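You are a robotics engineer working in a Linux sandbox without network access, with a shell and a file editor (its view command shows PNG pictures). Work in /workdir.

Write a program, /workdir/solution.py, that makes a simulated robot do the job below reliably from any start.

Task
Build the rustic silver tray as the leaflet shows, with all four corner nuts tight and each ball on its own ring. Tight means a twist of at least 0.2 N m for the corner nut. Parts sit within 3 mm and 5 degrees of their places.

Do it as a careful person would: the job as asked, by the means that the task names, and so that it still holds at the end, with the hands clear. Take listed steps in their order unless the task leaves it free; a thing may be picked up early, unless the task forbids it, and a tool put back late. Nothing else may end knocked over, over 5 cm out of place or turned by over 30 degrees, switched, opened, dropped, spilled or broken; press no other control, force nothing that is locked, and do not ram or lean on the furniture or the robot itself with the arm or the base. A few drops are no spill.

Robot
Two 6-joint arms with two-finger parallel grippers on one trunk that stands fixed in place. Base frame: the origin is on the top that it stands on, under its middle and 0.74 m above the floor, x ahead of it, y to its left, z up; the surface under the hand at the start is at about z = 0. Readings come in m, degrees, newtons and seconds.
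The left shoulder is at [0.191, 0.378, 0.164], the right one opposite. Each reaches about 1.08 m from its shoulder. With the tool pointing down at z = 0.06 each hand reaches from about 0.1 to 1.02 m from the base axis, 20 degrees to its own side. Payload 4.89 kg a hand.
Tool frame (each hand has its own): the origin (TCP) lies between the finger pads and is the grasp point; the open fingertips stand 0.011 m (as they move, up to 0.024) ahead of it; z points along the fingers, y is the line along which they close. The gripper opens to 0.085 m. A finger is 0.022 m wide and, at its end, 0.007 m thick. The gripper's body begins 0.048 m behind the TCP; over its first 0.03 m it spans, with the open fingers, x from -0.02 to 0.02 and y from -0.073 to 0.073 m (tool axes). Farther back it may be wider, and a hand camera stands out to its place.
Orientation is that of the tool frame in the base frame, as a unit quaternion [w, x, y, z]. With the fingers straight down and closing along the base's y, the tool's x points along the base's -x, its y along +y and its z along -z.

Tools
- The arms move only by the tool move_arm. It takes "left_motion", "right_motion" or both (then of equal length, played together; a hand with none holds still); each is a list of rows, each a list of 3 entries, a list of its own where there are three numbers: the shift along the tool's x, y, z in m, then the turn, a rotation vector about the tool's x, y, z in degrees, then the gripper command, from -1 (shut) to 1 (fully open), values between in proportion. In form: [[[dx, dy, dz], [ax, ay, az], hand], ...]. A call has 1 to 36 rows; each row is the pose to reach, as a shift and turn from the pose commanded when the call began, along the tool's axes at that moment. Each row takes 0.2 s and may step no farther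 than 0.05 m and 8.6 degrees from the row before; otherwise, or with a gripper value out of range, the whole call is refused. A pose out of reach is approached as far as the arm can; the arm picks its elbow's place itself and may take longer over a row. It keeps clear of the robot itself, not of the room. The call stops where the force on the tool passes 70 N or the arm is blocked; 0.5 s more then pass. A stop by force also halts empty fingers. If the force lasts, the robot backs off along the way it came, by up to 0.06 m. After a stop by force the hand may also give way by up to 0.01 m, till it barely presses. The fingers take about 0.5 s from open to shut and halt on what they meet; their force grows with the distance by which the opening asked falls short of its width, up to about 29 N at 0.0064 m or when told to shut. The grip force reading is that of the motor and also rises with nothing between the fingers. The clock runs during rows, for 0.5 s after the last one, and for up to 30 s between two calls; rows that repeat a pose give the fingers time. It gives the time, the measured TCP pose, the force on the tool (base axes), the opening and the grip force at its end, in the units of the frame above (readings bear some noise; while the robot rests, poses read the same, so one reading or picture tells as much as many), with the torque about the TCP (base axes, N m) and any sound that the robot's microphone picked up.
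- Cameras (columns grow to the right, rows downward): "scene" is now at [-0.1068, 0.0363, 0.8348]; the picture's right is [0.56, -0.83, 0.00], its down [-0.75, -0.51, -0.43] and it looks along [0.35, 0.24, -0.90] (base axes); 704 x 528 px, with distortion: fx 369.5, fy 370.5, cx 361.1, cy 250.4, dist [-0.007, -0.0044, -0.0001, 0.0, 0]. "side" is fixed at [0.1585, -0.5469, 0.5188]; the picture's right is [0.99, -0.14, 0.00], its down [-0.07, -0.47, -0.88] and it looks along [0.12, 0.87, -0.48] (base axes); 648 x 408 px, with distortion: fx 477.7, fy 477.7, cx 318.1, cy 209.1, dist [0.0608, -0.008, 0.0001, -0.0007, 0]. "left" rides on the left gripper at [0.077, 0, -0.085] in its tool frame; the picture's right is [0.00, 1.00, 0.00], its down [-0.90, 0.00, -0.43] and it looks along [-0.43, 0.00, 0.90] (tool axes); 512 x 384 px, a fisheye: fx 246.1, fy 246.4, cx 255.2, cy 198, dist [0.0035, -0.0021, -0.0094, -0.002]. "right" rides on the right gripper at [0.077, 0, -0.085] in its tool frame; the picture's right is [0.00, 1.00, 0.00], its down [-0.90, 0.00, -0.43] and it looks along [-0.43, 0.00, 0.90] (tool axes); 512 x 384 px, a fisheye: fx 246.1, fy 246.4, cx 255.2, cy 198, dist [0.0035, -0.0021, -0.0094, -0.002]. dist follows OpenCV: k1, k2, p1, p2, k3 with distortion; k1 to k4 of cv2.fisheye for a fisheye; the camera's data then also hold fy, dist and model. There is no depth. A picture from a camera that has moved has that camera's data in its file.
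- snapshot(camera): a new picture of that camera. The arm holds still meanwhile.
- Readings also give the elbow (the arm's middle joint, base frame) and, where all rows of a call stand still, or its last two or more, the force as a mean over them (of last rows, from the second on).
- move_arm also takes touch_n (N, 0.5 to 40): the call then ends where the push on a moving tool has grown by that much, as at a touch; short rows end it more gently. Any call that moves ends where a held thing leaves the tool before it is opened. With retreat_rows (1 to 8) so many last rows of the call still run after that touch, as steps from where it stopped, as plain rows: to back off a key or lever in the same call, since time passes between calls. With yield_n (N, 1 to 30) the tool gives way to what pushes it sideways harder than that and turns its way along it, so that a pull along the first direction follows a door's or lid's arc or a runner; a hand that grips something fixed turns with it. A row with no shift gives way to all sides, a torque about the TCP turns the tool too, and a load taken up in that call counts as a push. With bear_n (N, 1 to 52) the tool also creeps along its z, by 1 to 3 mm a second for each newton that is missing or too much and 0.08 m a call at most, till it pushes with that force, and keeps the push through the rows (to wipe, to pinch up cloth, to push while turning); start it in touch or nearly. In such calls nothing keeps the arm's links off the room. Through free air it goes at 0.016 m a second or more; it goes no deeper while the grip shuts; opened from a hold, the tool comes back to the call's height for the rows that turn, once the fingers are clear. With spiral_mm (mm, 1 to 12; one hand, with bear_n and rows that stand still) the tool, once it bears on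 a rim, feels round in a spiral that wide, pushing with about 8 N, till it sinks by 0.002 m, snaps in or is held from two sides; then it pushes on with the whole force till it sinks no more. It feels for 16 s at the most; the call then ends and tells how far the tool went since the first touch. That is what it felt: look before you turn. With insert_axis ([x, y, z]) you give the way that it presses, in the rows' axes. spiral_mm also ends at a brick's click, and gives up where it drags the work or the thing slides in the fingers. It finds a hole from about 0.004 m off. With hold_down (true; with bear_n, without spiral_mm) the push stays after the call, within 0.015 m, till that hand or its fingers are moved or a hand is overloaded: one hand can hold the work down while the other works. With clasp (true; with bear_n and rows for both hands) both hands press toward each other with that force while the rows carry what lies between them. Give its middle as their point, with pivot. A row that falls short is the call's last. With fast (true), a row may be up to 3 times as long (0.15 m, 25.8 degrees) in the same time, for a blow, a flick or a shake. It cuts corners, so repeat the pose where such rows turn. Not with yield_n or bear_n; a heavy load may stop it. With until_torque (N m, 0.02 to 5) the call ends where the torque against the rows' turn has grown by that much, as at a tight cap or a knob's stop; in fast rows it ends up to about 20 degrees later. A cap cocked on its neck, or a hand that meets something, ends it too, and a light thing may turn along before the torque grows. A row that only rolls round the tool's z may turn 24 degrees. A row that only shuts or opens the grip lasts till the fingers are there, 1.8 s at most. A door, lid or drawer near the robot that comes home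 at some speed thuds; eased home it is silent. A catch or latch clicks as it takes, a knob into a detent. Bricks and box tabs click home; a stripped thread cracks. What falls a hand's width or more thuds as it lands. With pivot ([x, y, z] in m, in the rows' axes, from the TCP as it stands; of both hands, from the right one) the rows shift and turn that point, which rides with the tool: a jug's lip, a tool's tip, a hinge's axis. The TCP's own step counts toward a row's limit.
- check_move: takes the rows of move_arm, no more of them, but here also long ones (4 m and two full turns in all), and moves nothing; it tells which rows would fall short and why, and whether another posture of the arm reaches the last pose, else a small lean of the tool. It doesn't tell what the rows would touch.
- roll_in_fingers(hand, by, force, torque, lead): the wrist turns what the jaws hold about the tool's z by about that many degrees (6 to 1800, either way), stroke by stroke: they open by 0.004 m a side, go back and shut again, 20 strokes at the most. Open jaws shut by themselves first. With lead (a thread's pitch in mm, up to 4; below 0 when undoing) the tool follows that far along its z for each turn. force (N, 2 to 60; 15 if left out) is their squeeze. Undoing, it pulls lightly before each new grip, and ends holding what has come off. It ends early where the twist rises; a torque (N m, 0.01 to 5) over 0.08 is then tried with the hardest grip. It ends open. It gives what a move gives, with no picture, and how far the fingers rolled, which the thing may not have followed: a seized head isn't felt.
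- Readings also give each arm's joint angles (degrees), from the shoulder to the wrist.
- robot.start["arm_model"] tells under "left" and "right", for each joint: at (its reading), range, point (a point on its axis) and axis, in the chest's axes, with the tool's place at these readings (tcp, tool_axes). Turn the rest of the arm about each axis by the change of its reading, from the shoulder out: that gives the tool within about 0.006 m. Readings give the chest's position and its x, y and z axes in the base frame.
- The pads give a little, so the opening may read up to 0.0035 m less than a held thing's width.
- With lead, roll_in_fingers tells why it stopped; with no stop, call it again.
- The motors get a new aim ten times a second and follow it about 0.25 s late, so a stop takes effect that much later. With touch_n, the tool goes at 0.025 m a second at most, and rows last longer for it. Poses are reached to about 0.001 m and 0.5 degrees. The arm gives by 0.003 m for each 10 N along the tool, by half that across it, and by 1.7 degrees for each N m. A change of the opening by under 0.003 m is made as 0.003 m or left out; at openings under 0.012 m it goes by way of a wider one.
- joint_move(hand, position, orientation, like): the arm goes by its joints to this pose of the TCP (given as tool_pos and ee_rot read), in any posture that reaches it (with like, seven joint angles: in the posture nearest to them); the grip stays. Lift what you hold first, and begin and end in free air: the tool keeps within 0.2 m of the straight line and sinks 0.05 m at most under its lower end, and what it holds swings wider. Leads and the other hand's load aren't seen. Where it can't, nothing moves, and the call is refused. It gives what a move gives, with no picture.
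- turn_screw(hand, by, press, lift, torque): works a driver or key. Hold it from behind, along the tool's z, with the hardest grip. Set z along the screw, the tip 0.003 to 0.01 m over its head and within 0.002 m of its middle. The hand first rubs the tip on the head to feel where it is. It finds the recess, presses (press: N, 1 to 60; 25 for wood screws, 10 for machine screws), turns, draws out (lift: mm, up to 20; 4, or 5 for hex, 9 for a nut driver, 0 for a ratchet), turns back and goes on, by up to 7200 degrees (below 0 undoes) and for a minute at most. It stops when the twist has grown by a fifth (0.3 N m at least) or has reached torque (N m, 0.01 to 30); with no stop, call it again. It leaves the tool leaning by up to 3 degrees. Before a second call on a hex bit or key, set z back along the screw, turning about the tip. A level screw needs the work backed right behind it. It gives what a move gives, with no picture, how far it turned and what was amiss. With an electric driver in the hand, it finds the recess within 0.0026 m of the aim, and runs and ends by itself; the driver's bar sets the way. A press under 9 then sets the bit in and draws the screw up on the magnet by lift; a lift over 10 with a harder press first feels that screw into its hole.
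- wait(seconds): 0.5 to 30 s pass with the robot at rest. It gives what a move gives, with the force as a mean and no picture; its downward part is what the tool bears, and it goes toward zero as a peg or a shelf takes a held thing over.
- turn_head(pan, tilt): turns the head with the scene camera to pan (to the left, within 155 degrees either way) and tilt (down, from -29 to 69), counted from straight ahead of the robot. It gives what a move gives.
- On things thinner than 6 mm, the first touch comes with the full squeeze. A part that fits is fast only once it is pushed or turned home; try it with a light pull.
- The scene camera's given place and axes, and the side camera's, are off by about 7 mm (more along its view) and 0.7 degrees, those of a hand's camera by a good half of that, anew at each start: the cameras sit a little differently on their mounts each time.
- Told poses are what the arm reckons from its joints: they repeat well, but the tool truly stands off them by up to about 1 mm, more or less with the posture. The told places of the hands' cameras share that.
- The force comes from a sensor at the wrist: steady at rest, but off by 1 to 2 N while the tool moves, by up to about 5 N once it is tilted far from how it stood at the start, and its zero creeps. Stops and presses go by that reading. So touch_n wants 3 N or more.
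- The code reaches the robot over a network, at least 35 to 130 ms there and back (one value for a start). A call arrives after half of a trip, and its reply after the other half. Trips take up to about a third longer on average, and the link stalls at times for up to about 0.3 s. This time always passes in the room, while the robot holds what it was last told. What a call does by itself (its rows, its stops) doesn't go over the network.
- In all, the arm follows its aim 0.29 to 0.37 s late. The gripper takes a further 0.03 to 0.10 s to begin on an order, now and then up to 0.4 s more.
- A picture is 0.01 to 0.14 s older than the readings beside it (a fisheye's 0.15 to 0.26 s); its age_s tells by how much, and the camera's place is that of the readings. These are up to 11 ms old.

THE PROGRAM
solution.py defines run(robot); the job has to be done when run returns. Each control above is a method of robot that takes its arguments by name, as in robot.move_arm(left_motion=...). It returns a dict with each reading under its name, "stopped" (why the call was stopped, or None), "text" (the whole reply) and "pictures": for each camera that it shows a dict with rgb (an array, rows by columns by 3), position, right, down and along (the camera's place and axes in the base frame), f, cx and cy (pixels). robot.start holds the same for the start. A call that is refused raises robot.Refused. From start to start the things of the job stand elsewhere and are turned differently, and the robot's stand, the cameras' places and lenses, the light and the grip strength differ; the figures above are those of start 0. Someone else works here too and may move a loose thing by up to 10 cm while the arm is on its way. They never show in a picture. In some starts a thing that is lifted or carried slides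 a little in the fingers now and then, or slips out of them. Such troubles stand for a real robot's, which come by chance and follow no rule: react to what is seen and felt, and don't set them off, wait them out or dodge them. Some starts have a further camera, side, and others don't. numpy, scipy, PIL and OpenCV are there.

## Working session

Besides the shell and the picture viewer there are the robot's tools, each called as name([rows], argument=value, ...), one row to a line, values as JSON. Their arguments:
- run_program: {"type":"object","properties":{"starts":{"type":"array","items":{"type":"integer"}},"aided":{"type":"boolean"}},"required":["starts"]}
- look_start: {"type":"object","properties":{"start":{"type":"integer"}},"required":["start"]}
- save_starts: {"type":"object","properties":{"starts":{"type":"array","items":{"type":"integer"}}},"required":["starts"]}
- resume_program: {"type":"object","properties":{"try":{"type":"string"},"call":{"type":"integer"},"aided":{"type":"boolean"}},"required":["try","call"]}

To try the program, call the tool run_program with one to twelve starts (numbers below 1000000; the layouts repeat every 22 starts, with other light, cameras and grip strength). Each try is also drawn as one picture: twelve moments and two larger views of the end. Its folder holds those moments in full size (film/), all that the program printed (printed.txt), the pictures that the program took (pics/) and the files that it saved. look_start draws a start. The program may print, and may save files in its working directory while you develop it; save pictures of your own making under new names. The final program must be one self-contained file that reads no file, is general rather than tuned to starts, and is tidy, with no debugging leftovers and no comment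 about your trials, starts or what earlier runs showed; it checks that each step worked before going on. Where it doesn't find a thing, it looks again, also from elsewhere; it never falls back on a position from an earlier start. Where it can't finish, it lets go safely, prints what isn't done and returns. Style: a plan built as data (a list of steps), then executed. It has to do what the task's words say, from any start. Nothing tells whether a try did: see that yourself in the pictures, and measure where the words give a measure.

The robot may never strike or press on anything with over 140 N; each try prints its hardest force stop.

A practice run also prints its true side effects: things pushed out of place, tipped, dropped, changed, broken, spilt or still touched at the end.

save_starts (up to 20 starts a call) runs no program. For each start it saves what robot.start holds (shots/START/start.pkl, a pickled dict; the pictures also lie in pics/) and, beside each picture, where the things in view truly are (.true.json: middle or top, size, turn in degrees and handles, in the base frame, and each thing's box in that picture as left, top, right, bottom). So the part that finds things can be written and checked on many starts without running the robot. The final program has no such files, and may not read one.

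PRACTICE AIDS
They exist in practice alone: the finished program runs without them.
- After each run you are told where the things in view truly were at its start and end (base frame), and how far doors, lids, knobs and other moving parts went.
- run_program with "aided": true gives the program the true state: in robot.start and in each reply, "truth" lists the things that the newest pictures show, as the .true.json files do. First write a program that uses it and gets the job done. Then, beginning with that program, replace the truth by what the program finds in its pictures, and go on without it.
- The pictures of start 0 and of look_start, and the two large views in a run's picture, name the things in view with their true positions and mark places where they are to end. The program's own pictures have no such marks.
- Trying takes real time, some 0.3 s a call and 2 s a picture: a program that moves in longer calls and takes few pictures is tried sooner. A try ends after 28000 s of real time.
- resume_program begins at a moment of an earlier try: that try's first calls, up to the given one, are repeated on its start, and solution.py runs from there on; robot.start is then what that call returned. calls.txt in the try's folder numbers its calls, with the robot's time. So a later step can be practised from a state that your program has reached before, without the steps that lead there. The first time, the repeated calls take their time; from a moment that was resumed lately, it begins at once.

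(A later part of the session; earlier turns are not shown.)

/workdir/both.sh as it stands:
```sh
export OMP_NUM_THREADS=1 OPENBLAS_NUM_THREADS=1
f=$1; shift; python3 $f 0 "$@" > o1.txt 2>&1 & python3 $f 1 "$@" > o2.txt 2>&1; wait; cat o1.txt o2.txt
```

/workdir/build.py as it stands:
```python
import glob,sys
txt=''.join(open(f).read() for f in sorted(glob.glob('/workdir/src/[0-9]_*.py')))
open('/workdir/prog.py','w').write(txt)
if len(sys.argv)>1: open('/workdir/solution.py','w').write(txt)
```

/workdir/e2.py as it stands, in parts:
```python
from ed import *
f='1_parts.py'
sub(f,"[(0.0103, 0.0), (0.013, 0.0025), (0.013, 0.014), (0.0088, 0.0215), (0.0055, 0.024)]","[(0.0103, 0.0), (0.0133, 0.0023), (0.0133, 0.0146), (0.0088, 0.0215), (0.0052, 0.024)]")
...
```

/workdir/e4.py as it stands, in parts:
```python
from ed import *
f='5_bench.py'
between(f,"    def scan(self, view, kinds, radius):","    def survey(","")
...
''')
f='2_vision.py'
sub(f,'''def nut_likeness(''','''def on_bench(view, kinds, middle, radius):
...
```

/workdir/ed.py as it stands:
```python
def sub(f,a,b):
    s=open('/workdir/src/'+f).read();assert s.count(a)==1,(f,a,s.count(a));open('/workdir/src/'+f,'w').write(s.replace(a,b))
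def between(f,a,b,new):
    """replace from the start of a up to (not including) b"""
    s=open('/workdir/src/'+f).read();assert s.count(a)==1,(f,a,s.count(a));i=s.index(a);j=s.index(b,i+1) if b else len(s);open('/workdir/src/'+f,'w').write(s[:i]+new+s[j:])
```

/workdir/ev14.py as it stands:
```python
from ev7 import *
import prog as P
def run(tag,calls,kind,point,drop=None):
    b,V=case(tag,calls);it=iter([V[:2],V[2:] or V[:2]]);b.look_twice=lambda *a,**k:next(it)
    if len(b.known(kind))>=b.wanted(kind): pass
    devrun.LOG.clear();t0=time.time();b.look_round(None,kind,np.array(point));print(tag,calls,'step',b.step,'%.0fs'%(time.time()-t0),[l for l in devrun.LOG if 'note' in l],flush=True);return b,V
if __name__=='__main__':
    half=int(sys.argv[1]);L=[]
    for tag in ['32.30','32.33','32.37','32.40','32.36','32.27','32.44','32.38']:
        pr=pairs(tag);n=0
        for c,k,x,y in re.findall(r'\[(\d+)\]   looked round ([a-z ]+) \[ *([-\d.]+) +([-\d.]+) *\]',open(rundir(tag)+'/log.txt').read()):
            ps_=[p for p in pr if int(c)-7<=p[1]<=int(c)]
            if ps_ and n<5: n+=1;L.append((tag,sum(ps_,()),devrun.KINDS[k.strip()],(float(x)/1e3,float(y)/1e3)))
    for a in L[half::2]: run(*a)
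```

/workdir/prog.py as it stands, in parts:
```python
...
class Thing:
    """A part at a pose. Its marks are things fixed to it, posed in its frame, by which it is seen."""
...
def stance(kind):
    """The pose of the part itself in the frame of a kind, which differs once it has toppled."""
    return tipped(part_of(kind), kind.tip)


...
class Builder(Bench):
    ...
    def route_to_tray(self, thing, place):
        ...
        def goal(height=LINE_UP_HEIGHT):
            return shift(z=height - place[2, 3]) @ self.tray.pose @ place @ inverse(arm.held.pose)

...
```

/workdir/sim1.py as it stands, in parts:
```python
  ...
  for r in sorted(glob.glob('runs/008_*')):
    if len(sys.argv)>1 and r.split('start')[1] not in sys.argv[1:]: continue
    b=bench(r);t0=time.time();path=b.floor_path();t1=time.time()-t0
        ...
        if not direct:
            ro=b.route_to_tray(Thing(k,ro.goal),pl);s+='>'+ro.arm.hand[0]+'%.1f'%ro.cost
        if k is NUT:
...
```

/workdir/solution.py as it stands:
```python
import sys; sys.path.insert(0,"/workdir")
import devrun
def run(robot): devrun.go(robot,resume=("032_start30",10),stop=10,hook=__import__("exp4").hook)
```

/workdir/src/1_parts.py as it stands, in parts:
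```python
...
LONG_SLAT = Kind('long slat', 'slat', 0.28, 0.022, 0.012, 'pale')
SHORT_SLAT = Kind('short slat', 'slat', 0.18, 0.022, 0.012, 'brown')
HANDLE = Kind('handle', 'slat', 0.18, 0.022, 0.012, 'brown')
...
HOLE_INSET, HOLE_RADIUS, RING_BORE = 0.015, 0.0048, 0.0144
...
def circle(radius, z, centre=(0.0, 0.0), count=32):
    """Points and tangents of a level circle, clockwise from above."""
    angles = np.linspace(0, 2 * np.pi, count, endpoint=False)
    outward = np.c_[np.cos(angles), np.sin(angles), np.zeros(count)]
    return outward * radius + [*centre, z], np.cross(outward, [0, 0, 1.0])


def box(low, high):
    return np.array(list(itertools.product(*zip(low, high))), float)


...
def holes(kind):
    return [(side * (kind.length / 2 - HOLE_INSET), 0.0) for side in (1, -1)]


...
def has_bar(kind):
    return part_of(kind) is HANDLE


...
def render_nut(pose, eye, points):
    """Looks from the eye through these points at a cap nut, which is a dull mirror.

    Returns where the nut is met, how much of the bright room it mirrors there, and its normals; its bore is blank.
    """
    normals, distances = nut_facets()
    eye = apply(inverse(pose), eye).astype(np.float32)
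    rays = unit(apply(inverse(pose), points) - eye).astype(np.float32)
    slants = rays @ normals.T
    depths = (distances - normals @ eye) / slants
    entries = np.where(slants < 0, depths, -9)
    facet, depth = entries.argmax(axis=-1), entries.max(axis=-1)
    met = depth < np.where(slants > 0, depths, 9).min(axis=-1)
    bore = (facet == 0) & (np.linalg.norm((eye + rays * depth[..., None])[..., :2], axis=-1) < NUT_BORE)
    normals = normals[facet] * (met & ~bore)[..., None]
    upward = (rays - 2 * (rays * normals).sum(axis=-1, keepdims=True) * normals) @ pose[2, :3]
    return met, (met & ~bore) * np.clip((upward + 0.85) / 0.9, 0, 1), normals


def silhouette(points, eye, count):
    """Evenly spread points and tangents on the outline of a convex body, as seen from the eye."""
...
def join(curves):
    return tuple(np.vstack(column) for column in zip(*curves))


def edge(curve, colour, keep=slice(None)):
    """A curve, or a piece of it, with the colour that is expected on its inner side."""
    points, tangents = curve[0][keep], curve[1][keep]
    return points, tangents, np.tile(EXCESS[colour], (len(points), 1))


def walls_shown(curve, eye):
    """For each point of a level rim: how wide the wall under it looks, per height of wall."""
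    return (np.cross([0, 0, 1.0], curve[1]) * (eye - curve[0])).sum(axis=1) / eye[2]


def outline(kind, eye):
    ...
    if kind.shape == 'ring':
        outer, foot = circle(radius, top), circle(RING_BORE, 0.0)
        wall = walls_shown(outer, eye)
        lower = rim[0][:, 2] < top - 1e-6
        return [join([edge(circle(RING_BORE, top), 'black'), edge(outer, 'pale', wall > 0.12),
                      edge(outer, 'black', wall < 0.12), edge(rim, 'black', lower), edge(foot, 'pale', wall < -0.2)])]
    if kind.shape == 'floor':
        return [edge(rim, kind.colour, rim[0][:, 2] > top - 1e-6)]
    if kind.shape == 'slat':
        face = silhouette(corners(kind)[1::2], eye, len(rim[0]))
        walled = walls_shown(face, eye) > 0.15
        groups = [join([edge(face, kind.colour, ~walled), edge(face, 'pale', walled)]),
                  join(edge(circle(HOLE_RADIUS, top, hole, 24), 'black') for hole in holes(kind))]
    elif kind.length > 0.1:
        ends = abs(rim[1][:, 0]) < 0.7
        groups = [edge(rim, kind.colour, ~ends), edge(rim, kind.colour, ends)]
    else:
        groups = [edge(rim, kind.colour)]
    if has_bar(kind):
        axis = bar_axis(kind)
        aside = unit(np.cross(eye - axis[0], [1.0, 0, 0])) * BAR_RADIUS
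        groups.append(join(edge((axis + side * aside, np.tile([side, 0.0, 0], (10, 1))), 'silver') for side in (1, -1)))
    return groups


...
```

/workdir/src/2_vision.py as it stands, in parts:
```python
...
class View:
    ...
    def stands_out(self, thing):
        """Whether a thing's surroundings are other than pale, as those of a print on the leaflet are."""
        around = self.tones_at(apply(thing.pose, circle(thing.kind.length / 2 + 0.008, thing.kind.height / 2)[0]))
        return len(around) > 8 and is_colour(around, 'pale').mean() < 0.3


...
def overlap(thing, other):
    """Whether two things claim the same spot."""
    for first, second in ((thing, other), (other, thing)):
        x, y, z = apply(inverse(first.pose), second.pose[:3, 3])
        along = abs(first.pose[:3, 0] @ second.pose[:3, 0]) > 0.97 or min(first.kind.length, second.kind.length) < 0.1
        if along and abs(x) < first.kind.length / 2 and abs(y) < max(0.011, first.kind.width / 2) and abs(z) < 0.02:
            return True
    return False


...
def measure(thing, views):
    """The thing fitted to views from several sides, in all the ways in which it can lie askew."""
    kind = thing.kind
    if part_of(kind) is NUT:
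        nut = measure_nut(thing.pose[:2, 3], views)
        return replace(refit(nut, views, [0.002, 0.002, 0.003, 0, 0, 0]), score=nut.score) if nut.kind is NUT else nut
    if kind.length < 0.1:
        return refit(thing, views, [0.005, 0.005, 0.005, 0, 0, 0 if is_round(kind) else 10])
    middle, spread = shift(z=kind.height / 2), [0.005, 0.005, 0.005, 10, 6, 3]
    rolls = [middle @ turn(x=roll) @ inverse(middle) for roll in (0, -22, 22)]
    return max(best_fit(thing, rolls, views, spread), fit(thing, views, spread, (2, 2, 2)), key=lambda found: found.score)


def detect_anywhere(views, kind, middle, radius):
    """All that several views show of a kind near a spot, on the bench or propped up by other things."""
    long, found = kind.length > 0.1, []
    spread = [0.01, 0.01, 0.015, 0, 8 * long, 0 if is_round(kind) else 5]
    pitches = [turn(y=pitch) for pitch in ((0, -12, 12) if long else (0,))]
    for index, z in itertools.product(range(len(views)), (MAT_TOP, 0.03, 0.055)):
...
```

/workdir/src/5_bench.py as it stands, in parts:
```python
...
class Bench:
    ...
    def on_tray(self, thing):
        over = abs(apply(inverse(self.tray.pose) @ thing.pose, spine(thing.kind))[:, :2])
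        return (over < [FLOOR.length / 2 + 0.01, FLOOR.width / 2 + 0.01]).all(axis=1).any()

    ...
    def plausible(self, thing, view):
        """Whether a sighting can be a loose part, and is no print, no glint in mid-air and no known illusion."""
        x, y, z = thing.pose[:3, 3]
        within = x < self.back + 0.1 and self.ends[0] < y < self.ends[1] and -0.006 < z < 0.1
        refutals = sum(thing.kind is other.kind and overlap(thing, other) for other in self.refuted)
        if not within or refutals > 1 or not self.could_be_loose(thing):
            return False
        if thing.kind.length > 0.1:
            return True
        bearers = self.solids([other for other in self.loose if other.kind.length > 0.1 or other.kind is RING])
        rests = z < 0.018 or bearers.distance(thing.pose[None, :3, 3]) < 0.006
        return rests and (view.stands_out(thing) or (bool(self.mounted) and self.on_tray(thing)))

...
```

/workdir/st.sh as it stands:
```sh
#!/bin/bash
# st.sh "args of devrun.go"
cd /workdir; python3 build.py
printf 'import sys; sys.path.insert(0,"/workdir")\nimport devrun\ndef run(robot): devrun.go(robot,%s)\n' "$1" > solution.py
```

```bash
cd /workdir && rm -rf src_v4 && cp -r src src_v4 && cat > e1.py <<'EOF'
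from ed import *
between('1_parts.py',"    if kind.shape == 'slat':\n        face = silhouette","    if has_bar(kind):\n        axis",'''    if kind.length < 0.1:
        return [edge(rim, kind.colour)]
    face = silhouette(box([-kind.length / 2, -radius, top], [kind.length / 2, radius, top]), eye, len(rim[0]))
    walled = walls_shown(face, eye) > 0.12
    if kind.upright:
        ends, foot = abs(face[1][:, 0]) < 0.7, (rim[0][:, 2] < 1e-4) & (abs(rim[1][:, 0]) > 0.7)
        groups = [join([edge(face, kind.colour, ~walled & ~ends), edge(face, 'pale', walled & ~ends), edge(rim, 'any', foot)]),
                  edge(face, 'any', ends)]
    else:
        groups = [join([edge(face, kind.colour, ~walled), edge(face, 'pale', walled)]),
                  join(edge(circle(HOLE_RADIUS, top, hole, 24), 'black') for hole in holes(kind))]
''')
sub('1_parts.py',"walled = walls_shown(face, eye) > 0.12","walled = walls_shown(face, eye) > 0.15")
sub('1_parts.py',"slants = rays @ normals.T\n","slants = rays @ normals.T + 1e-12\n")
sub('5_bench.py',"        return rests and (view.stands_out(thing) or (bool(self.mounted) and self.on_tray(thing)))",
"        return rests and (view.stands_out(thing) or (bool(self.mounted) and self.on_tray(thing) and z > 0.005))")
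EOF
python3 e1.py && python3 build.py && cat > ev16.py <<'EOF'
from ev14 import *
L=[('32.44',(182,184,186,188),SHORT_SLAT,(.395,.491,.011)),('32.33',(181,183,185,187),LONG_SLAT,(.457,-.127,.037)),('32.27',(358,360),HANDLE,(.373,-.401,.02)),('32.27',(387,389),HANDLE,(.321,.333,.011)),('30.1',(197,199),LONG_SLAT,(.311,.637,.019)),('30.9',(121,123,133,135),LONG_SLAT,(.379,.39,.028)),('30.4',(197,199),SHORT_SLAT,(.303,.681,.02))]
for tag,cs,k,p in L[int(sys.argv[1])::2]:
    try: print(np.array(p)*1e3);run(tag,cs,k,np.array(p[:2])+.02)
    except Exception as e: print(tag,repr(e))
EOF
timeout 560 sh both.sh ev16.py
```

```text
[395. 491.  11.]
32.44 (182, 184, 186, 188) step 5 77s ['[0]   note long slat(320.0,626.4,8.1 y-0.25 t2.3)0.91 toppled short slat(396.3,494.7,0.4 y-1.69 t6.7)0.67']
[ 373. -401.   20.]
32.27 (358, 360) step 9 28s ['[0]   note toppled handle(378.5,-388.4,5.8 y-18.30 t11.3)0.64 cap nut(478.2,-522.1,6.8 y-0.00 t0.0)0.54 toppled cap nut(407.6,-528.4,0.0 y24.00 t0.0)0.51 toppled cap nut(332.1,-529.1,0.0 y-0.00 t0.0)0.50']
[311. 637.  19.]
30.1 (197, 199) step 6 37s ['[0]   note long slat(317.2,666.8,7.8 y-0.05 t0.5)0.95 toppled long slat(311.1,636.8,7.8 y0.14 t0.3)0.82']
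[303. 681.  20.]
30.4 (197, 199) step 5 33s ['[0]   note toppled short slat(303.0,681.8,8.4 y-2.70 t0.8)0.89 long slat(318.2,573.7,7.6 y0.16 t1.8)0.85']
[ 457. -127.   37.]
32.33 (181, 183, 185, 187) step 6 50s ['[0]   note long slat(368.8,26.5,8.2 y-0.09 t2.2)0.88 toppled long slat(458.0,-126.8,26.2 y45.81 t3.0)0.56']
[321. 333.  11.]
32.27 (387, 389) step 9 9s ['[0]   note toppled handle(320.0,317.9,1.2 y-179.34 t0.6)0.60']
[379. 390.  28.]
30.9 (121, 123, 133, 135) step 3 61s ['[0]   note toppled long slat(379.7,389.4,19.3 y78.95 t0.6)0.76 toppled long slat(384.2,387.8,40.8 y81.42 t10.7)0.58']
```

```bash
cd /workdir && python3 - <<'EOF'
from ed import *
sub('2_vision.py',"and abs(z) < 0.02:","and abs(z) < 0.035:")
s=open('sim1.py').read()
s=s.replace("if len(sys.argv)>1 and r.split('start')[1] not in sys.argv[1:]: continue","if len(sys.argv)>1 and int(r.split('start')[1])%2!=int(sys.argv[1]): continue")
s=s.replace("ro=b.route_to_tray(Thing(k,ro.goal),pl);","ro=b.route_to_tray(Thing(k,ro.goal@stance(ro.thing.kind)),pl);")
open('sim1.py','w').write(s)
EOF
python3 build.py; ls -d runs/008_*; (timeout 570 sh both.sh sim1.py)
```

```text
runs/008_start10
runs/008_start14
runs/008_start15
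runs/008_start16
runs/008_start17
runs/008_start18
runs/008_start28
runs/008_start3
runs/008_start7
runs/008_start8
start10 back 0.516 [-0.89  0.62] 20 (290.8,-223.0,-2.7 y-17.24 t0.0) -> (370.8,-213.0,-2.7 y-75.74 t0.0) 10 strain 0.1 room 0.019 min 0.007 0.8s
    r1.7 r1.5 r1.0 r1.9 r2.0 r1.2 r4.8 r2.5 r3.5(100,2s) r3.6(100,1s) r4.1(100,1s) l8.2>r3.5(100,8s) r1.8 r1.6 r1.1 r3.1 r1.8 r1.4 r1.2 r1.6
start14 back 0.454 [-0.5  1. ] 20 (299.7,322.8,0.2 y-90.24 t0.0) -> (369.7,332.8,0.2 y-90.24 t0.0) 8 strain 1.3 room 0.027 min 0.027 0.7s
    l1.8 l1.4 l1.6 l0.9 l2.0 l1.6 l2.3 l1.2 l3.4(100,4s) l3.3(100,2s) l3.7(100,1s) l3.9(100,1s) l1.5 l1.3 l1.2 l4.8 l1.6 l1.3 l1.2 l1.8
start16 back 0.465 [-0.5  1. ] 20 (294.9,354.1,1.9 y9.88 t0.0) -> (364.9,334.1,1.9 y81.38 t0.0) 12 strain 0.8 room 0.023 min 0.008 0.7s
    l1.4 l2.0 l0.9 l1.0 l1.8 l1.9 l2.9 l1.1 l3.4(90,3s) l3.7(100,3s) l3.5(100,2s) l3.3(100,1s) l1.6 l1.2 l1.0 r11.5 l1.6 l1.1 l1.1 l1.7
start18 back 0.471 [-0.51  1.  ] 20 (296.2,352.3,-0.7 y-12.10 t0.0) -> (386.2,332.3,-0.7 y-90.10 t0.0) 13 strain 0.8 room 0.028 min 0.008 0.8s
    l2.0 l1.6 l1.5 l0.9 l2.4 l1.2 l3.8 l1.2 l3.4(100,3s) l3.4(100,1s) l3.6(100,1s) l3.8(100,1s) l1.7 l1.3 l1.0 l2.3 l1.6 l1.3 l1.2 l1.7
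start28 back 0.474 [-0.5  1. ] 20 (286.7,347.2,-2.0 y-17.78 t0.0) -> (376.7,327.2,-2.0 y-95.78 t0.0) 13 strain 0.7 room 0.024 min 0.009 0.8s
    l1.9 l1.5 l1.1 l0.9 l2.7 l1.1 l3.1 l1.2 l3.4(100,3s) l3.4(100,2s) l3.7(100,1s) l3.8(100,1s) l1.6 l1.1 l1.1 l2.9 l1.6 l1.3 l1.2 l1.6
start8 back 0.517 [-0.89  0.62] 20 (308.3,-227.6,1.9 y16.53 t0.0) -> (378.3,-217.6,1.9 y101.03 t0.0) 14 strain 0.2 room 0.023 min 0.007 0.7s
    r1.4 r1.6 r1.4 r1.0 r2.1 r1.5 r5.1 r1.3 r3.7(100,2s) r3.7(100,1s) r3.9(100,1s) r8.7>r3.5(100,6s) r1.6 r1.1 r1.5 r3.4 r1.6 r1.2 r1.3 r1.8
start15 back 0.518 [-0.89  0.51] 20 (302.6,-298.9,1.2 y-10.83 t0.0) -> (422.6,-298.9,1.2 y-88.83 t0.0) 14 strain 0.0 room 0.020 min 0.004 0.8s
    r1.7 r1.5 r1.4 r1.1 r2.2 r1.3 r1.2 r6.3 r3.6(100,2s) r3.6(100,1s) r3.9(100,1s) r4.1(100,0s) r1.9 r1.6 r1.1 r3.5 r1.8 r1.4 r1.3 r1.7
start17 back 0.469 [-0.51  1.  ] 20 (311.2,328.8,-2.7 y87.98 t0.0) -> (371.2,338.8,-2.7 y87.98 t0.0) 7 strain 1.1 room 0.030 min 0.030 0.7s
    l1.6 l1.9 l0.9 l1.0 l2.0 l1.9 l4.4 l1.3 l3.6(100,3s) l3.7(100,3s) l3.3(100,2s) l4.5(100,1s) l1.7 l1.0 l1.2 l2.2 l1.6 l1.1 l1.1 l1.6
start3 back 0.520 [-0.89  0.62] 20 (309.3,-229.0,-1.9 y20.22 t0.0) -> (359.3,-219.0,-1.9 y-44.78 t0.0) 11 strain 0.0 room 0.014 min 0.014 0.7s
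    r1.9 r1.7 r1.1 r4.2 r1.5 r1.2 r4.1 r1.3 r3.5(100,2s) r3.6(100,1s) r3.8(100,1s) r6.9>r3.4(90,7s) r1.8 r1.1 r1.1 r2.9 r1.7 r1.1 r1.3 r1.7
start7 back 0.425 [-0.5  1. ] 19 (251.5,333.0,-4.2 y-90.28 t0.0) -> (341.5,313.0,-4.2 y-90.28 t0.0) 10 strain 5.0 room 0.013 min 0.013 0.7s
    l2.1 l2.0 l1.2 l0.8 l2.4 l1.5 l2.9 l3.4 l3.3(100,2s) l3.4(100,1s) r4.7(100,1s) none l1.5 l1.2 l1.0 l2.8 l1.3 l1.2 l1.1 l1.6
```

```bash
cd /workdir && ./st.sh "sabotage={'slat':.12,'nut':.25,'ring':.12,'ball':.12}" && cat solution.py
```

```text
import sys; sys.path.insert(0,"/workdir")
import devrun
def run(robot): devrun.go(robot,sabotage={'slat':.12,'nut':.25,'ring':.12,'ball':.12})
```

run_program(starts=[30,33,37,38,40,44,45,46,47,51], aided=true)

```text
start 30: the program ran to its end; ended at 5314 s after 1632 calls; force stops 0; side effects: none; picture: runs/035_start30/film.png
truly, at the start (base frame, m): plank floor middle [0.311, -0.226, 0.035], turned -163.0 degrees; long slat middle [0.368, -0.024, 0.014], turned 1.0 degrees; long slat middle [0.367, 0.022, 0.014], turned 1.0 degrees; long slat middle [0.366, 0.068, 0.014], turned 1.0 degrees; long slat middle [0.365, 0.114, 0.014], turned 1.0 degrees; short slat middle [0.349, 0.16, 0.014], turned 1.0 degrees; short slat middle [0.349, 0.206, 0.014], turned 1.0 degrees; tray handle middle [0.353, -0.418, 0.03], turned 0.0 degrees; tray handle middle [0.353, -0.468, 0.03], turned 0.0 degrees; ball ring middle [0.227, -0.559, 0.016], turned -90.0 degrees; white plastered ball middle [0.258, -0.643, 0.033], turned -90.0 degrees; ball ring middle [0.489, -0.472, 0.016], turned 83.0 degrees; large silver ball middle [0.331, -0.643, 0.039], turned -90.0 degrees; ball ring middle [0.422, -0.579, 0.016], turned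 -90.0 degrees; small silver ball middle [0.404, -0.643, 0.029], turned -90.0 degrees; ball ring middle [0.495, -0.579, 0.016], turned -90.0 degrees
truly, at the end (base frame, m): plank floor middle [0.366, -0.214, 0.035], turned 143.0 degrees; long slat middle [0.32, -0.273, 0.018], turned 142.0 degrees; long slat middle [0.412, -0.155, 0.042], turned 142.0 degrees; long slat middle [0.412, -0.154, 0.018], turned 142.0 degrees; long slat middle [0.32, -0.273, 0.042], turned 142.0 degrees; short slat middle [0.267, -0.137, 0.03], turned 52.0 degrees; short slat middle [0.465, -0.29, 0.03], turned -128.0 degrees; tray handle middle [0.267, -0.137, 0.07], turned 52.0 degrees; tray handle middle [0.465, -0.29, 0.07], turned -128.0 degrees; ball ring middle [0.424, -0.273, 0.02], turned 82.0 degrees; white plastered ball middle [0.309, -0.154, 0.044], turned 52.0 degrees; ball ring middle [0.332, -0.213, 0.02], turned -45.0 degrees; large silver ball middle [0.332, -0.213, 0.051], turned 157.0 degrees; ball ring middle [0.309, -0.154, 0.02], turned 8.0 degrees; small silver ball middle [0.399, -0.214, 0.04], turned -53.0 degrees; ball ring middle [0.399, -0.214, 0.02], turned -37.0 degrees
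390 cap nut 2: the fingers missed the cap nut
503 cap nut 3: the cap nut is never where it was last seen
537 cap nut 3: the cap nut is never where it was last seen
824 cap nut 4: no loose cap nut is in sight
892 cap nut 4: the fingers missed the cap nut
1079 cap nut 4: no loose cap nut is in sight
1139 cap nut 4: the fingers missed the cap nut
1200 cap nut 4: the fingers missed the cap nut
1337 cap nut 4: no loose cap nut is in sight
real 6351

start 33: the program ran to its end; ended at 6912 s after 1944 calls; force stops 0; side effects: none; picture: runs/035_start33/film.png
truly, at the start (base frame, m): plank floor middle [0.294, -0.221, 0.035], turned 102.0 degrees; long slat middle [0.368, -0.02, 0.014], turned 0.0 degrees; long slat middle [0.368, 0.026, 0.014], turned 0.0 degrees; long slat middle [0.368, 0.072, 0.014], turned 0.0 degrees; long slat middle [0.368, 0.118, 0.014], turned 0.0 degrees; short slat middle [0.353, 0.164, 0.014], turned 0.0 degrees; short slat middle [0.353, 0.21, 0.014], turned 0.0 degrees; tray handle middle [0.353, -0.418, 0.03], turned 0.0 degrees; tray handle middle [0.353, -0.468, 0.03], turned 0.0 degrees; ball ring middle [0.276, -0.579, 0.016], turned -90.0 degrees; white plastered ball middle [0.258, -0.643, 0.033], turned -90.0 degrees; ball ring middle [0.336, -0.57, 0.016], turned -118.0 degrees; large silver ball middle [0.331, -0.643, 0.039], turned -90.0 degrees; ball ring middle [0.422, -0.579, 0.016], turned -90.0 degrees; small silver ball middle [0.404, -0.643, 0.029], turned -90.0 degrees; ball ring middle [0.495, -0.579, 0.016], turned -90.0 degrees
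truly, at the end (base frame, m): plank floor middle [0.372, -0.223, 0.035], turned 100.0 degrees; long slat middle [0.299, -0.237, 0.018], turned 100.0 degrees; long slat middle [0.298, -0.237, 0.042], turned 100.0 degrees; long slat middle [0.445, -0.209, 0.018], turned 100.0 degrees; long slat middle [0.446, -0.21, 0.042], turned -80.0 degrees; short slat middle [0.35, -0.101, 0.03], turned 10.0 degrees; short slat middle [0.394, -0.346, 0.03], turned 10.0 degrees; tray handle middle [0.35, -0.101, 0.07], turned 10.0 degrees; tray handle middle [0.394, -0.346, 0.07], turned 10.0 degrees; ball ring middle [0.276, -0.579, 0.016], turned -90.0 degrees; white plastered ball middle [0.258, -0.643, 0.033], turned -90.0 degrees; ball ring middle [0.336, -0.57, 0.016], turned -118.0 degrees; large silver ball middle [0.331, -0.643, 0.039], turned -90.0 degrees; ball ring middle [0.422, -0.579, 0.016], turned -90.0 degrees; small silver ball middle [0.404, -0.643, 0.029], turned -90.0 degrees; ball ring middle [0.495, -0.579, 0.016], turned -90.0 degrees
1536 cap nut 4: no loose cap nut is in sight
1672 cap nut 4: no loose cap nut is in sight
1808 cap nut 4: no loose cap nut is in sight
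1944 cap nut 4: no loose cap nut is in sight
repeated trouble
real 7942

start 37: the program ran to its end; ended at 2519 s after 1009 calls; force stops 0; side effects: none; picture: runs/035_start37/film.png
truly, at the start (base frame, m): plank floor middle [0.305, -0.3, 0.035], turned 169.0 degrees; long slat middle [0.368, -0.12, 0.014], turned 0.0 degrees; long slat middle [0.368, -0.074, 0.014], turned 0.0 degrees; long slat middle [0.368, -0.028, 0.014], turned 0.0 degrees; long slat middle [0.368, 0.018, 0.014], turned 0.0 degrees; short slat middle [0.353, 0.064, 0.014], turned 0.0 degrees; short slat middle [0.353, 0.11, 0.014], turned 0.0 degrees; tray handle middle [0.352, -0.48, 0.028], turned 165.0 degrees; tray handle middle [0.353, -0.568, 0.03], turned 0.0 degrees; ball ring middle [0.276, -0.679, 0.016], turned -90.0 degrees; white plastered ball middle [0.258, -0.743, 0.033], turned -90.0 degrees; ball ring middle [0.349, -0.679, 0.016], turned -90.0 degrees; large silver ball middle [0.331, -0.743, 0.039], turned -90.0 degrees; ball ring middle [0.422, -0.679, 0.016], turned -90.0 degrees; small silver ball middle [0.404, -0.743, 0.029], turned -90.0 degrees; ball ring middle [0.495, -0.679, 0.016], turned -90.0 degrees
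truly, at the end (base frame, m): plank floor middle [0.37, -0.27, 0.035], turned 173.0 degrees; long slat middle [0.379, -0.196, 0.018], turned -7.0 degrees; long slat middle [0.362, -0.345, 0.018], turned -7.0 degrees; long slat middle [0.378, -0.197, 0.042], turned 173.0 degrees; long slat middle [0.361, -0.345, 0.042], turned -7.0 degrees; short slat middle [0.246, -0.256, 0.03], turned 83.0 degrees; short slat middle [0.494, -0.285, 0.03], turned -97.0 degrees; tray handle middle [0.246, -0.255, 0.07], turned 83.0 degrees; tray handle middle [0.494, -0.285, 0.07], turned -97.0 degrees; ball ring middle [0.399, -0.253, 0.02], turned 69.0 degrees; white plastered ball middle [0.29, -0.249, 0.044], turned 68.0 degrees; ball ring middle [0.341, -0.288, 0.02], turned 128.0 degrees; large silver ball middle [0.341, -0.288, 0.051], turned -172.0 degrees; ball ring middle [0.29, -0.249, 0.02], turned -112.0 degrees; small silver ball middle [0.399, -0.253, 0.04], turned -22.0 degrees; ball ring middle [0.45, -0.293, 0.02], turned 68.0 degrees
100 layer 1: long slat 2: the fingers missed the long slat
real 3503

start 38: the program ran to its end; ended at 2161 s after 964 calls; force stops 1, the hardest at 70 N; side effects: none; picture: runs/035_start38/film.png
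truly, at the start (base frame, m): plank floor middle [0.299, 0.356, 0.035], turned 10.0 degrees; long slat middle [0.318, 0.53, 0.014], turned 0.0 degrees; long slat middle [0.318, 0.576, 0.014], turned 0.0 degrees; long slat middle [0.318, 0.622, 0.014], turned 0.0 degrees; long slat middle [0.318, 0.668, 0.014], turned 0.0 degrees; short slat middle [0.303, 0.714, 0.014], turned 0.0 degrees; short slat middle [0.298, 0.787, 0.014], turned -166.0 degrees; tray handle middle [0.303, 0.132, 0.03], turned 0.0 degrees; tray handle middle [0.303, 0.082, 0.03], turned 0.0 degrees; ball ring middle [0.226, -0.029, 0.016], turned -90.0 degrees; white plastered ball middle [0.208, -0.093, 0.033], turned -90.0 degrees; ball ring middle [0.299, -0.029, 0.016], turned -90.0 degrees; large silver ball middle [0.281, -0.093, 0.039], turned -90.0 degrees; ball ring middle [0.372, -0.029, 0.016], turned -90.0 degrees; small silver ball middle [0.365, -0.125, 0.028], turned -115.0 degrees; ball ring middle [0.445, -0.029, 0.016], turned -90.0 degrees
truly, at the end (base frame, m): plank floor middle [0.386, 0.329, 0.035], turned 85.0 degrees; long slat middle [0.311, 0.336, 0.042], turned -95.0 degrees; long slat middle [0.46, 0.322, 0.042], turned 85.0 degrees; long slat middle [0.311, 0.336, 0.018], turned -95.0 degrees; long slat middle [0.46, 0.323, 0.018], turned 85.0 degrees; short slat middle [0.397, 0.453, 0.03], turned -6.0 degrees; short slat middle [0.374, 0.205, 0.03], turned 174.0 degrees; tray handle middle [0.398, 0.453, 0.07], turned -5.0 degrees; tray handle middle [0.375, 0.204, 0.07], turned -5.0 degrees; ball ring middle [0.368, 0.357, 0.02], turned 159.0 degrees; white plastered ball middle [0.367, 0.249, 0.044], turned 175.0 degrees; ball ring middle [0.404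, 0.3, 0.02], turned -21.0 degrees; large silver ball middle [0.404, 0.3, 0.051], turned -81.0 degrees; ball ring middle [0.367, 0.249, 0.02], turned 175.0 degrees; small silver ball middle [0.368, 0.357, 0.04], turned 45.0 degrees; ball ring middle [0.406, 0.409, 0.02], turned -17.0 degrees
69 layer 1: long slat 1: the left arm did not get to [0.3  0.31 0.12]: st
93 layer 1: long slat 1: the long slat lies far off its place in the fing
250 layer 3: long slat 1: the left arm did not get to [0.31 0.37 0.12]: st
618 cap nut 3: the fingers missed the cap nut
real 3004

start 40: the program ran to its end; ended at 1872 s after 834 calls; force stops 0; side effects: none; picture: runs/035_start40/film.png
truly, at the start (base frame, m): plank floor middle [0.295, 0.359, 0.035], turned -12.0 degrees; long slat middle [0.318, 0.53, 0.014], turned 0.0 degrees; long slat middle [0.318, 0.576, 0.014], turned 0.0 degrees; long slat middle [0.318, 0.622, 0.014], turned 0.0 degrees; long slat middle [0.318, 0.668, 0.014], turned 0.0 degrees; short slat middle [0.303, 0.714, 0.014], turned 0.0 degrees; short slat middle [0.303, 0.76, 0.014], turned 0.0 degrees; tray handle middle [0.303, 0.132, 0.03], turned 0.0 degrees; tray handle middle [0.303, 0.082, 0.03], turned 0.0 degrees; ball ring middle [0.226, -0.029, 0.016], turned -90.0 degrees; white plastered ball middle [0.175, -0.098, 0.031], turned -78.0 degrees; ball ring middle [0.299, -0.029, 0.016], turned -90.0 degrees; large silver ball middle [0.281, -0.093, 0.039], turned -90.0 degrees; ball ring middle [0.372, -0.029, 0.016], turned -90.0 degrees; small silver ball middle [0.354, -0.093, 0.029], turned -90.0 degrees; ball ring middle [0.445, -0.029, 0.016], turned -90.0 degrees
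truly, at the end (base frame, m): plank floor middle [0.38, 0.348, 0.035], turned -95.0 degrees; long slat middle [0.306, 0.354, 0.042], turned 85.0 degrees; long slat middle [0.455, 0.341, 0.042], turned 85.0 degrees; long slat middle [0.455, 0.341, 0.018], turned 85.0 degrees; long slat middle [0.306, 0.354, 0.018], turned 85.0 degrees; short slat middle [0.391, 0.472, 0.03], turned -5.0 degrees; short slat middle [0.369, 0.223, 0.03], turned -5.0 degrees; tray handle middle [0.37, 0.224, 0.07], turned 175.0 degrees; tray handle middle [0.391, 0.472, 0.07], turned 175.0 degrees; ball ring middle [0.362, 0.377, 0.02], turned 85.0 degrees; white plastered ball middle [0.4, 0.428, 0.044], turned 7.0 degrees; ball ring middle [0.362, 0.267, 0.02], turned 130.0 degrees; large silver ball middle [0.362, 0.377, 0.051], turned -80.0 degrees; ball ring middle [0.4, 0.428, 0.02], turned -50.0 degrees; small silver ball middle [0.398, 0.319, 0.04], turned -95.0 degrees; ball ring middle [0.398, 0.319, 0.02], turned -95.0 degrees
214 layer 3: long slat 2: the left arm did not get to [0.35 0.53 0.09]: st
real 2464

start 44: the program ran to its end; ended at 1678 s after 817 calls; force stops 0; side effects: none; picture: runs/035_start44/film.png
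truly, at the start (base frame, m): plank floor middle [0.296, 0.332, 0.035], turned -89.0 degrees; long slat middle [0.318, 0.53, 0.014], turned 0.0 degrees; long slat middle [0.318, 0.576, 0.014], turned 0.0 degrees; long slat middle [0.318, 0.622, 0.014], turned 0.0 degrees; long slat middle [0.318, 0.668, 0.014], turned 0.0 degrees; short slat middle [0.303, 0.714, 0.014], turned 0.0 degrees; short slat middle [0.353, 0.778, 0.014], turned 174.0 degrees; tray handle middle [0.303, 0.132, 0.03], turned 0.0 degrees; tray handle middle [0.303, 0.082, 0.03], turned 0.0 degrees; ball ring middle [0.177, -0.024, 0.016], turned 119.0 degrees; white plastered ball middle [0.208, -0.093, 0.033], turned -90.0 degrees; ball ring middle [0.299, -0.029, 0.016], turned -90.0 degrees; large silver ball middle [0.281, -0.093, 0.039], turned -90.0 degrees; ball ring middle [0.372, -0.029, 0.016], turned -90.0 degrees; small silver ball middle [0.354, -0.093, 0.029], turned -90.0 degrees; ball ring middle [0.445, -0.029, 0.016], turned -90.0 degrees
truly, at the end (base frame, m): plank floor middle [0.38, 0.351, 0.035], turned -93.0 degrees; long slat middle [0.305, 0.354, 0.018], turned 87.0 degrees; long slat middle [0.455, 0.347, 0.042], turned 87.0 degrees; long slat middle [0.455, 0.346, 0.018], turned -93.0 degrees; long slat middle [0.305, 0.355, 0.042], turned -93.0 degrees; short slat middle [0.387, 0.476, 0.03], turned 177.0 degrees; short slat middle [0.373, 0.226, 0.03], turned 177.0 degrees; tray handle middle [0.386, 0.476, 0.07], turned 177.0 degrees; tray handle middle [0.374, 0.226, 0.07], turned -3.0 degrees; ball ring middle [0.397, 0.432, 0.02], turned -79.0 degrees; white plastered ball middle [0.397, 0.432, 0.044], turned -3.0 degrees; ball ring middle [0.36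, 0.379, 0.02], turned 42.0 degrees; large silver ball middle [0.36, 0.379, 0.051], turned -77.0 degrees; ball ring middle [0.399, 0.322, 0.02], turned -128.0 degrees; small silver ball middle [0.399, 0.322, 0.04], turned -63.0 degrees; ball ring middle [0.364, 0.271, 0.02], turned -153.0 degrees
107 layer 1: long slat 2: the long slat lies far off its place in the fing
real 1778

start 45: the program ran to its end; ended at 3600 s after 1501 calls; force stops 0; side effects: tray ball1 broken; picture: runs/035_start45/film.png
truly, at the start (base frame, m): plank floor middle [0.322, 0.319, 0.035], turned -8.0 degrees; long slat middle [0.318, 0.53, 0.014], turned 0.0 degrees; long slat middle [0.318, 0.576, 0.014], turned 0.0 degrees; long slat middle [0.318, 0.622, 0.014], turned 0.0 degrees; long slat middle [0.318, 0.668, 0.014], turned 0.0 degrees; short slat middle [0.303, 0.714, 0.014], turned 0.0 degrees; short slat middle [0.277, 0.775, 0.014], turned -173.0 degrees; tray handle middle [0.303, 0.132, 0.03], turned 0.0 degrees; tray handle middle [0.303, 0.082, 0.03], turned 0.0 degrees; ball ring middle [0.226, -0.029, 0.016], turned -90.0 degrees; white plastered ball middle [0.208, -0.093, 0.033], turned -90.0 degrees; ball ring middle [0.299, -0.029, 0.016], turned -90.0 degrees; large silver ball middle [0.281, -0.093, 0.039], turned -90.0 degrees; ball ring middle [0.372, -0.029, 0.016], turned -90.0 degrees; small silver ball middle [0.354, -0.093, 0.029], turned -90.0 degrees; ball ring middle [0.445, -0.029, 0.016], turned -90.0 degrees
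truly, at the end (base frame, m): plank floor middle [0.385, 0.356, 0.035], turned -89.0 degrees; long slat middle [0.31, 0.355, 0.042], turned -89.0 degrees; long slat middle [0.461, 0.359, 0.042], turned 91.0 degrees; long slat middle [0.461, 0.359, 0.018], turned -89.0 degrees; long slat middle [0.31, 0.354, 0.018], turned 91.0 degrees; short slat middle [0.389, 0.232, 0.03], turned 1.0 degrees; short slat middle [0.382, 0.482, 0.03], turned 2.0 degrees; tray handle middle [0.389, 0.232, 0.07], turned 1.0 degrees; tray handle middle [0.382, 0.482, 0.07], turned -179.0 degrees; ball ring middle [0.365, 0.383, 0.02], turned 151.0 degrees; white plastered ball middle [0.396, 0.439, 0.044], turned 2.0 degrees; ball ring middle [0.396, 0.439, 0.02], turned -133.0 degrees; large silver ball middle [-8.25, 2.05, -60.74], turned -90.0 degrees; ball ring middle [0.406, 0.33, 0.02], turned -119.0 degrees; small silver ball middle [0.354, -0.093, 0.029], turned -90.0 degrees; ball ring middle [0.375, 0.275, 0.02], turned 167.0 degrees
709 ring 1: the ring does not go down to its place
1099 large silver ball: no loose large silver ball is in sight
1233 large silver ball: no loose large silver ball is in sight
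1367 large silver ball: no loose large silver ball is in sight
1501 large silver ball: no loose large silver ball is in sight
repeated trouble
real 3955

start 46: the program ran to its end; ended at 1509 s after 702 calls; force stops 0; side effects: none; picture: runs/035_start46/film.png
truly, at the start (base frame, m): plank floor middle [0.272, -0.201, 0.035], turned 15.0 degrees; long slat middle [0.368, -0.02, 0.014], turned 0.0 degrees; long slat middle [0.368, 0.026, 0.014], turned 0.0 degrees; long slat middle [0.368, 0.072, 0.014], turned 0.0 degrees; long slat middle [0.368, 0.118, 0.014], turned 0.0 degrees; short slat middle [0.353, 0.164, 0.014], turned 0.0 degrees; short slat middle [0.353, 0.21, 0.014], turned 0.0 degrees; tray handle middle [0.353, -0.418, 0.03], turned 0.0 degrees; tray handle middle [0.353, -0.468, 0.03], turned 0.0 degrees; ball ring middle [0.276, -0.579, 0.016], turned -90.0 degrees; white plastered ball middle [0.258, -0.643, 0.033], turned -90.0 degrees; ball ring middle [0.349, -0.579, 0.016], turned -90.0 degrees; large silver ball middle [0.331, -0.643, 0.039], turned -90.0 degrees; ball ring middle [0.422, -0.579, 0.016], turned -90.0 degrees; small silver ball middle [0.404, -0.643, 0.029], turned -90.0 degrees; ball ring middle [0.495, -0.579, 0.016], turned -90.0 degrees
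truly, at the end (base frame, m): plank floor middle [0.364, -0.207, 0.035], turned -33.0 degrees; long slat middle [0.405, -0.144, 0.042], turned -33.0 degrees; long slat middle [0.323, -0.27, 0.042], turned 147.0 degrees; long slat middle [0.323, -0.27, 0.018], turned 147.0 degrees; long slat middle [0.405, -0.144, 0.018], turned 147.0 degrees; short slat middle [0.468, -0.275, 0.03], turned -123.0 degrees; short slat middle [0.259, -0.139, 0.03], turned -123.0 degrees; tray handle middle [0.259, -0.139, 0.07], turned -123.0 degrees; tray handle middle [0.469, -0.275, 0.07], turned -123.0 degrees; ball ring middle [0.398, -0.204, 0.02], turned 42.0 degrees; white plastered ball middle [0.302, -0.152, 0.044], turned 57.0 degrees; ball ring middle [0.329, -0.209, 0.02], turned 103.0 degrees; large silver ball middle [0.329, -0.209, 0.051], turned 162.0 degrees; ball ring middle [0.302, -0.152, 0.02], turned 27.0 degrees; small silver ball middle [0.398, -0.204, 0.04], turned -48.0 degrees; ball ring middle [0.426, -0.262, 0.02], turned 42.0 degrees
real 1359

start 47: the program ran to its end; ended at 1882 s after 850 calls; force stops 0; side effects: none; picture: runs/035_start47/film.png
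truly, at the start (base frame, m): plank floor middle [0.308, -0.23, 0.035], turned -159.0 degrees; long slat middle [0.368, -0.02, 0.014], turned 0.0 degrees; long slat middle [0.368, 0.026, 0.014], turned 0.0 degrees; long slat middle [0.368, 0.072, 0.014], turned 0.0 degrees; long slat middle [0.368, 0.118, 0.014], turned 0.0 degrees; short slat middle [0.353, 0.164, 0.014], turned 0.0 degrees; short slat middle [0.348, 0.247, 0.012], turned 161.0 degrees; tray handle middle [0.353, -0.418, 0.03], turned 0.0 degrees; tray handle middle [0.353, -0.468, 0.03], turned 0.0 degrees; ball ring middle [0.276, -0.579, 0.016], turned -90.0 degrees; white plastered ball middle [0.258, -0.643, 0.033], turned -90.0 degrees; ball ring middle [0.349, -0.579, 0.016], turned -90.0 degrees; large silver ball middle [0.331, -0.643, 0.039], turned -90.0 degrees; ball ring middle [0.422, -0.579, 0.016], turned -90.0 degrees; small silver ball middle [0.404, -0.643, 0.029], turned -90.0 degrees; ball ring middle [0.495, -0.579, 0.016], turned -90.0 degrees
truly, at the end (base frame, m): plank floor middle [0.358, -0.215, 0.035], turned 138.0 degrees; long slat middle [0.407, -0.159, 0.018], turned 138.0 degrees; long slat middle [0.308, -0.271, 0.042], turned -42.0 degrees; long slat middle [0.408, -0.158, 0.042], turned -42.0 degrees; long slat middle [0.308, -0.271, 0.018], turned -42.0 degrees; short slat middle [0.451, -0.298, 0.03], turned 48.0 degrees; short slat middle [0.264, -0.132, 0.03], turned -132.0 degrees; tray handle middle [0.265, -0.132, 0.07], turned 48.0 degrees; tray handle middle [0.451, -0.297, 0.07], turned -132.0 degrees; ball ring middle [0.391, -0.218, 0.02], turned 33.0 degrees; white plastered ball middle [0.305, -0.151, 0.044], turned 48.0 degrees; ball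 ring middle [0.324, -0.212, 0.02], turned 93.0 degrees; large silver ball middle [0.324, -0.212, 0.051], turned 153.0 degrees; ball ring middle [0.305, -0.151, 0.02], turned 18.0 degrees; small silver ball middle [0.391, -0.218, 0.04], turned -12.0 degrees; ball ring middle [0.41, -0.278, 0.02], turned -147.0 degrees
228 layer 3: long slat 1: the fingers missed the long slat
591 cap nut 4: no arm can take the cap nut as it lies
real 2311

start 51: the program ran to its end; ended at 4164 s after 1126 calls; force stops 0; side effects: none; picture: runs/035_start51/film.png
truly, at the start (base frame, m): plank floor middle [0.247, 0.333, 0.035], turned -91.0 degrees; long slat middle [0.268, 0.53, 0.014], turned 0.0 degrees; long slat middle [0.268, 0.576, 0.014], turned 0.0 degrees; long slat middle [0.268, 0.622, 0.014], turned 0.0 degrees; long slat middle [0.268, 0.668, 0.014], turned 0.0 degrees; short slat middle [0.253, 0.714, 0.014], turned 0.0 degrees; short slat middle [0.315, 0.779, 0.014], turned 17.0 degrees; tray handle middle [0.253, 0.132, 0.03], turned 0.0 degrees; tray handle middle [0.253, 0.082, 0.03], turned 0.0 degrees; ball ring middle [0.185, 0.039, 0.016], turned 92.0 degrees; white plastered ball middle [0.158, -0.093, 0.033], turned -90.0 degrees; ball ring middle [0.2, -0.028, 0.016], turned 105.0 degrees; large silver ball middle [0.231, -0.093, 0.039], turned -90.0 degrees; ball ring middle [0.322, -0.029, 0.016], turned -90.0 degrees; small silver ball middle [0.304, -0.093, 0.029], turned -90.0 degrees; ball ring middle [0.395, -0.029, 0.016], turned -90.0 degrees
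truly, at the end (base frame, m): plank floor middle [0.335, 0.322, 0.035], turned -90.0 degrees; long slat middle [0.41, 0.321, 0.042], turned -90.0 degrees; long slat middle [0.26, 0.323, 0.042], turned -91.0 degrees; long slat middle [0.41, 0.321, 0.018], turned 89.0 degrees; long slat middle [0.26, 0.323, 0.018], turned 90.0 degrees; short slat middle [0.336, 0.446, 0.03], turned 180.0 degrees; short slat middle [0.334, 0.197, 0.03], turned -1.0 degrees; tray handle middle [0.334, 0.197, 0.07], turned 0.0 degrees; tray handle middle [0.335, 0.447, 0.07], turned 180.0 degrees; ball ring middle [0.185, 0.039, 0.016], turned 92.0 degrees; white plastered ball middle [0.158, -0.093, 0.033], turned -90.0 degrees; ball ring middle [0.2, -0.028, 0.016], turned 105.0 degrees; large silver ball middle [0.231, -0.093, 0.039], turned -90.0 degrees; ball ring middle [0.322, -0.029, 0.016], turned -90.0 degrees; small silver ball middle [0.304, -0.093, 0.029], turned -90.0 degrees; ball ring middle [0.395, -0.029, 0.016], turned -90.0 degrees
565 cap nut 3: no arm can take the cap nut as it lies
706 cap nut 3: no loose cap nut is in sight
846 cap nut 3: no loose cap nut is in sight
986 cap nut 3: no loose cap nut is in sight
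1126 cap nut 3: no loose cap nut is in sight
repeated trouble
real 6189
```

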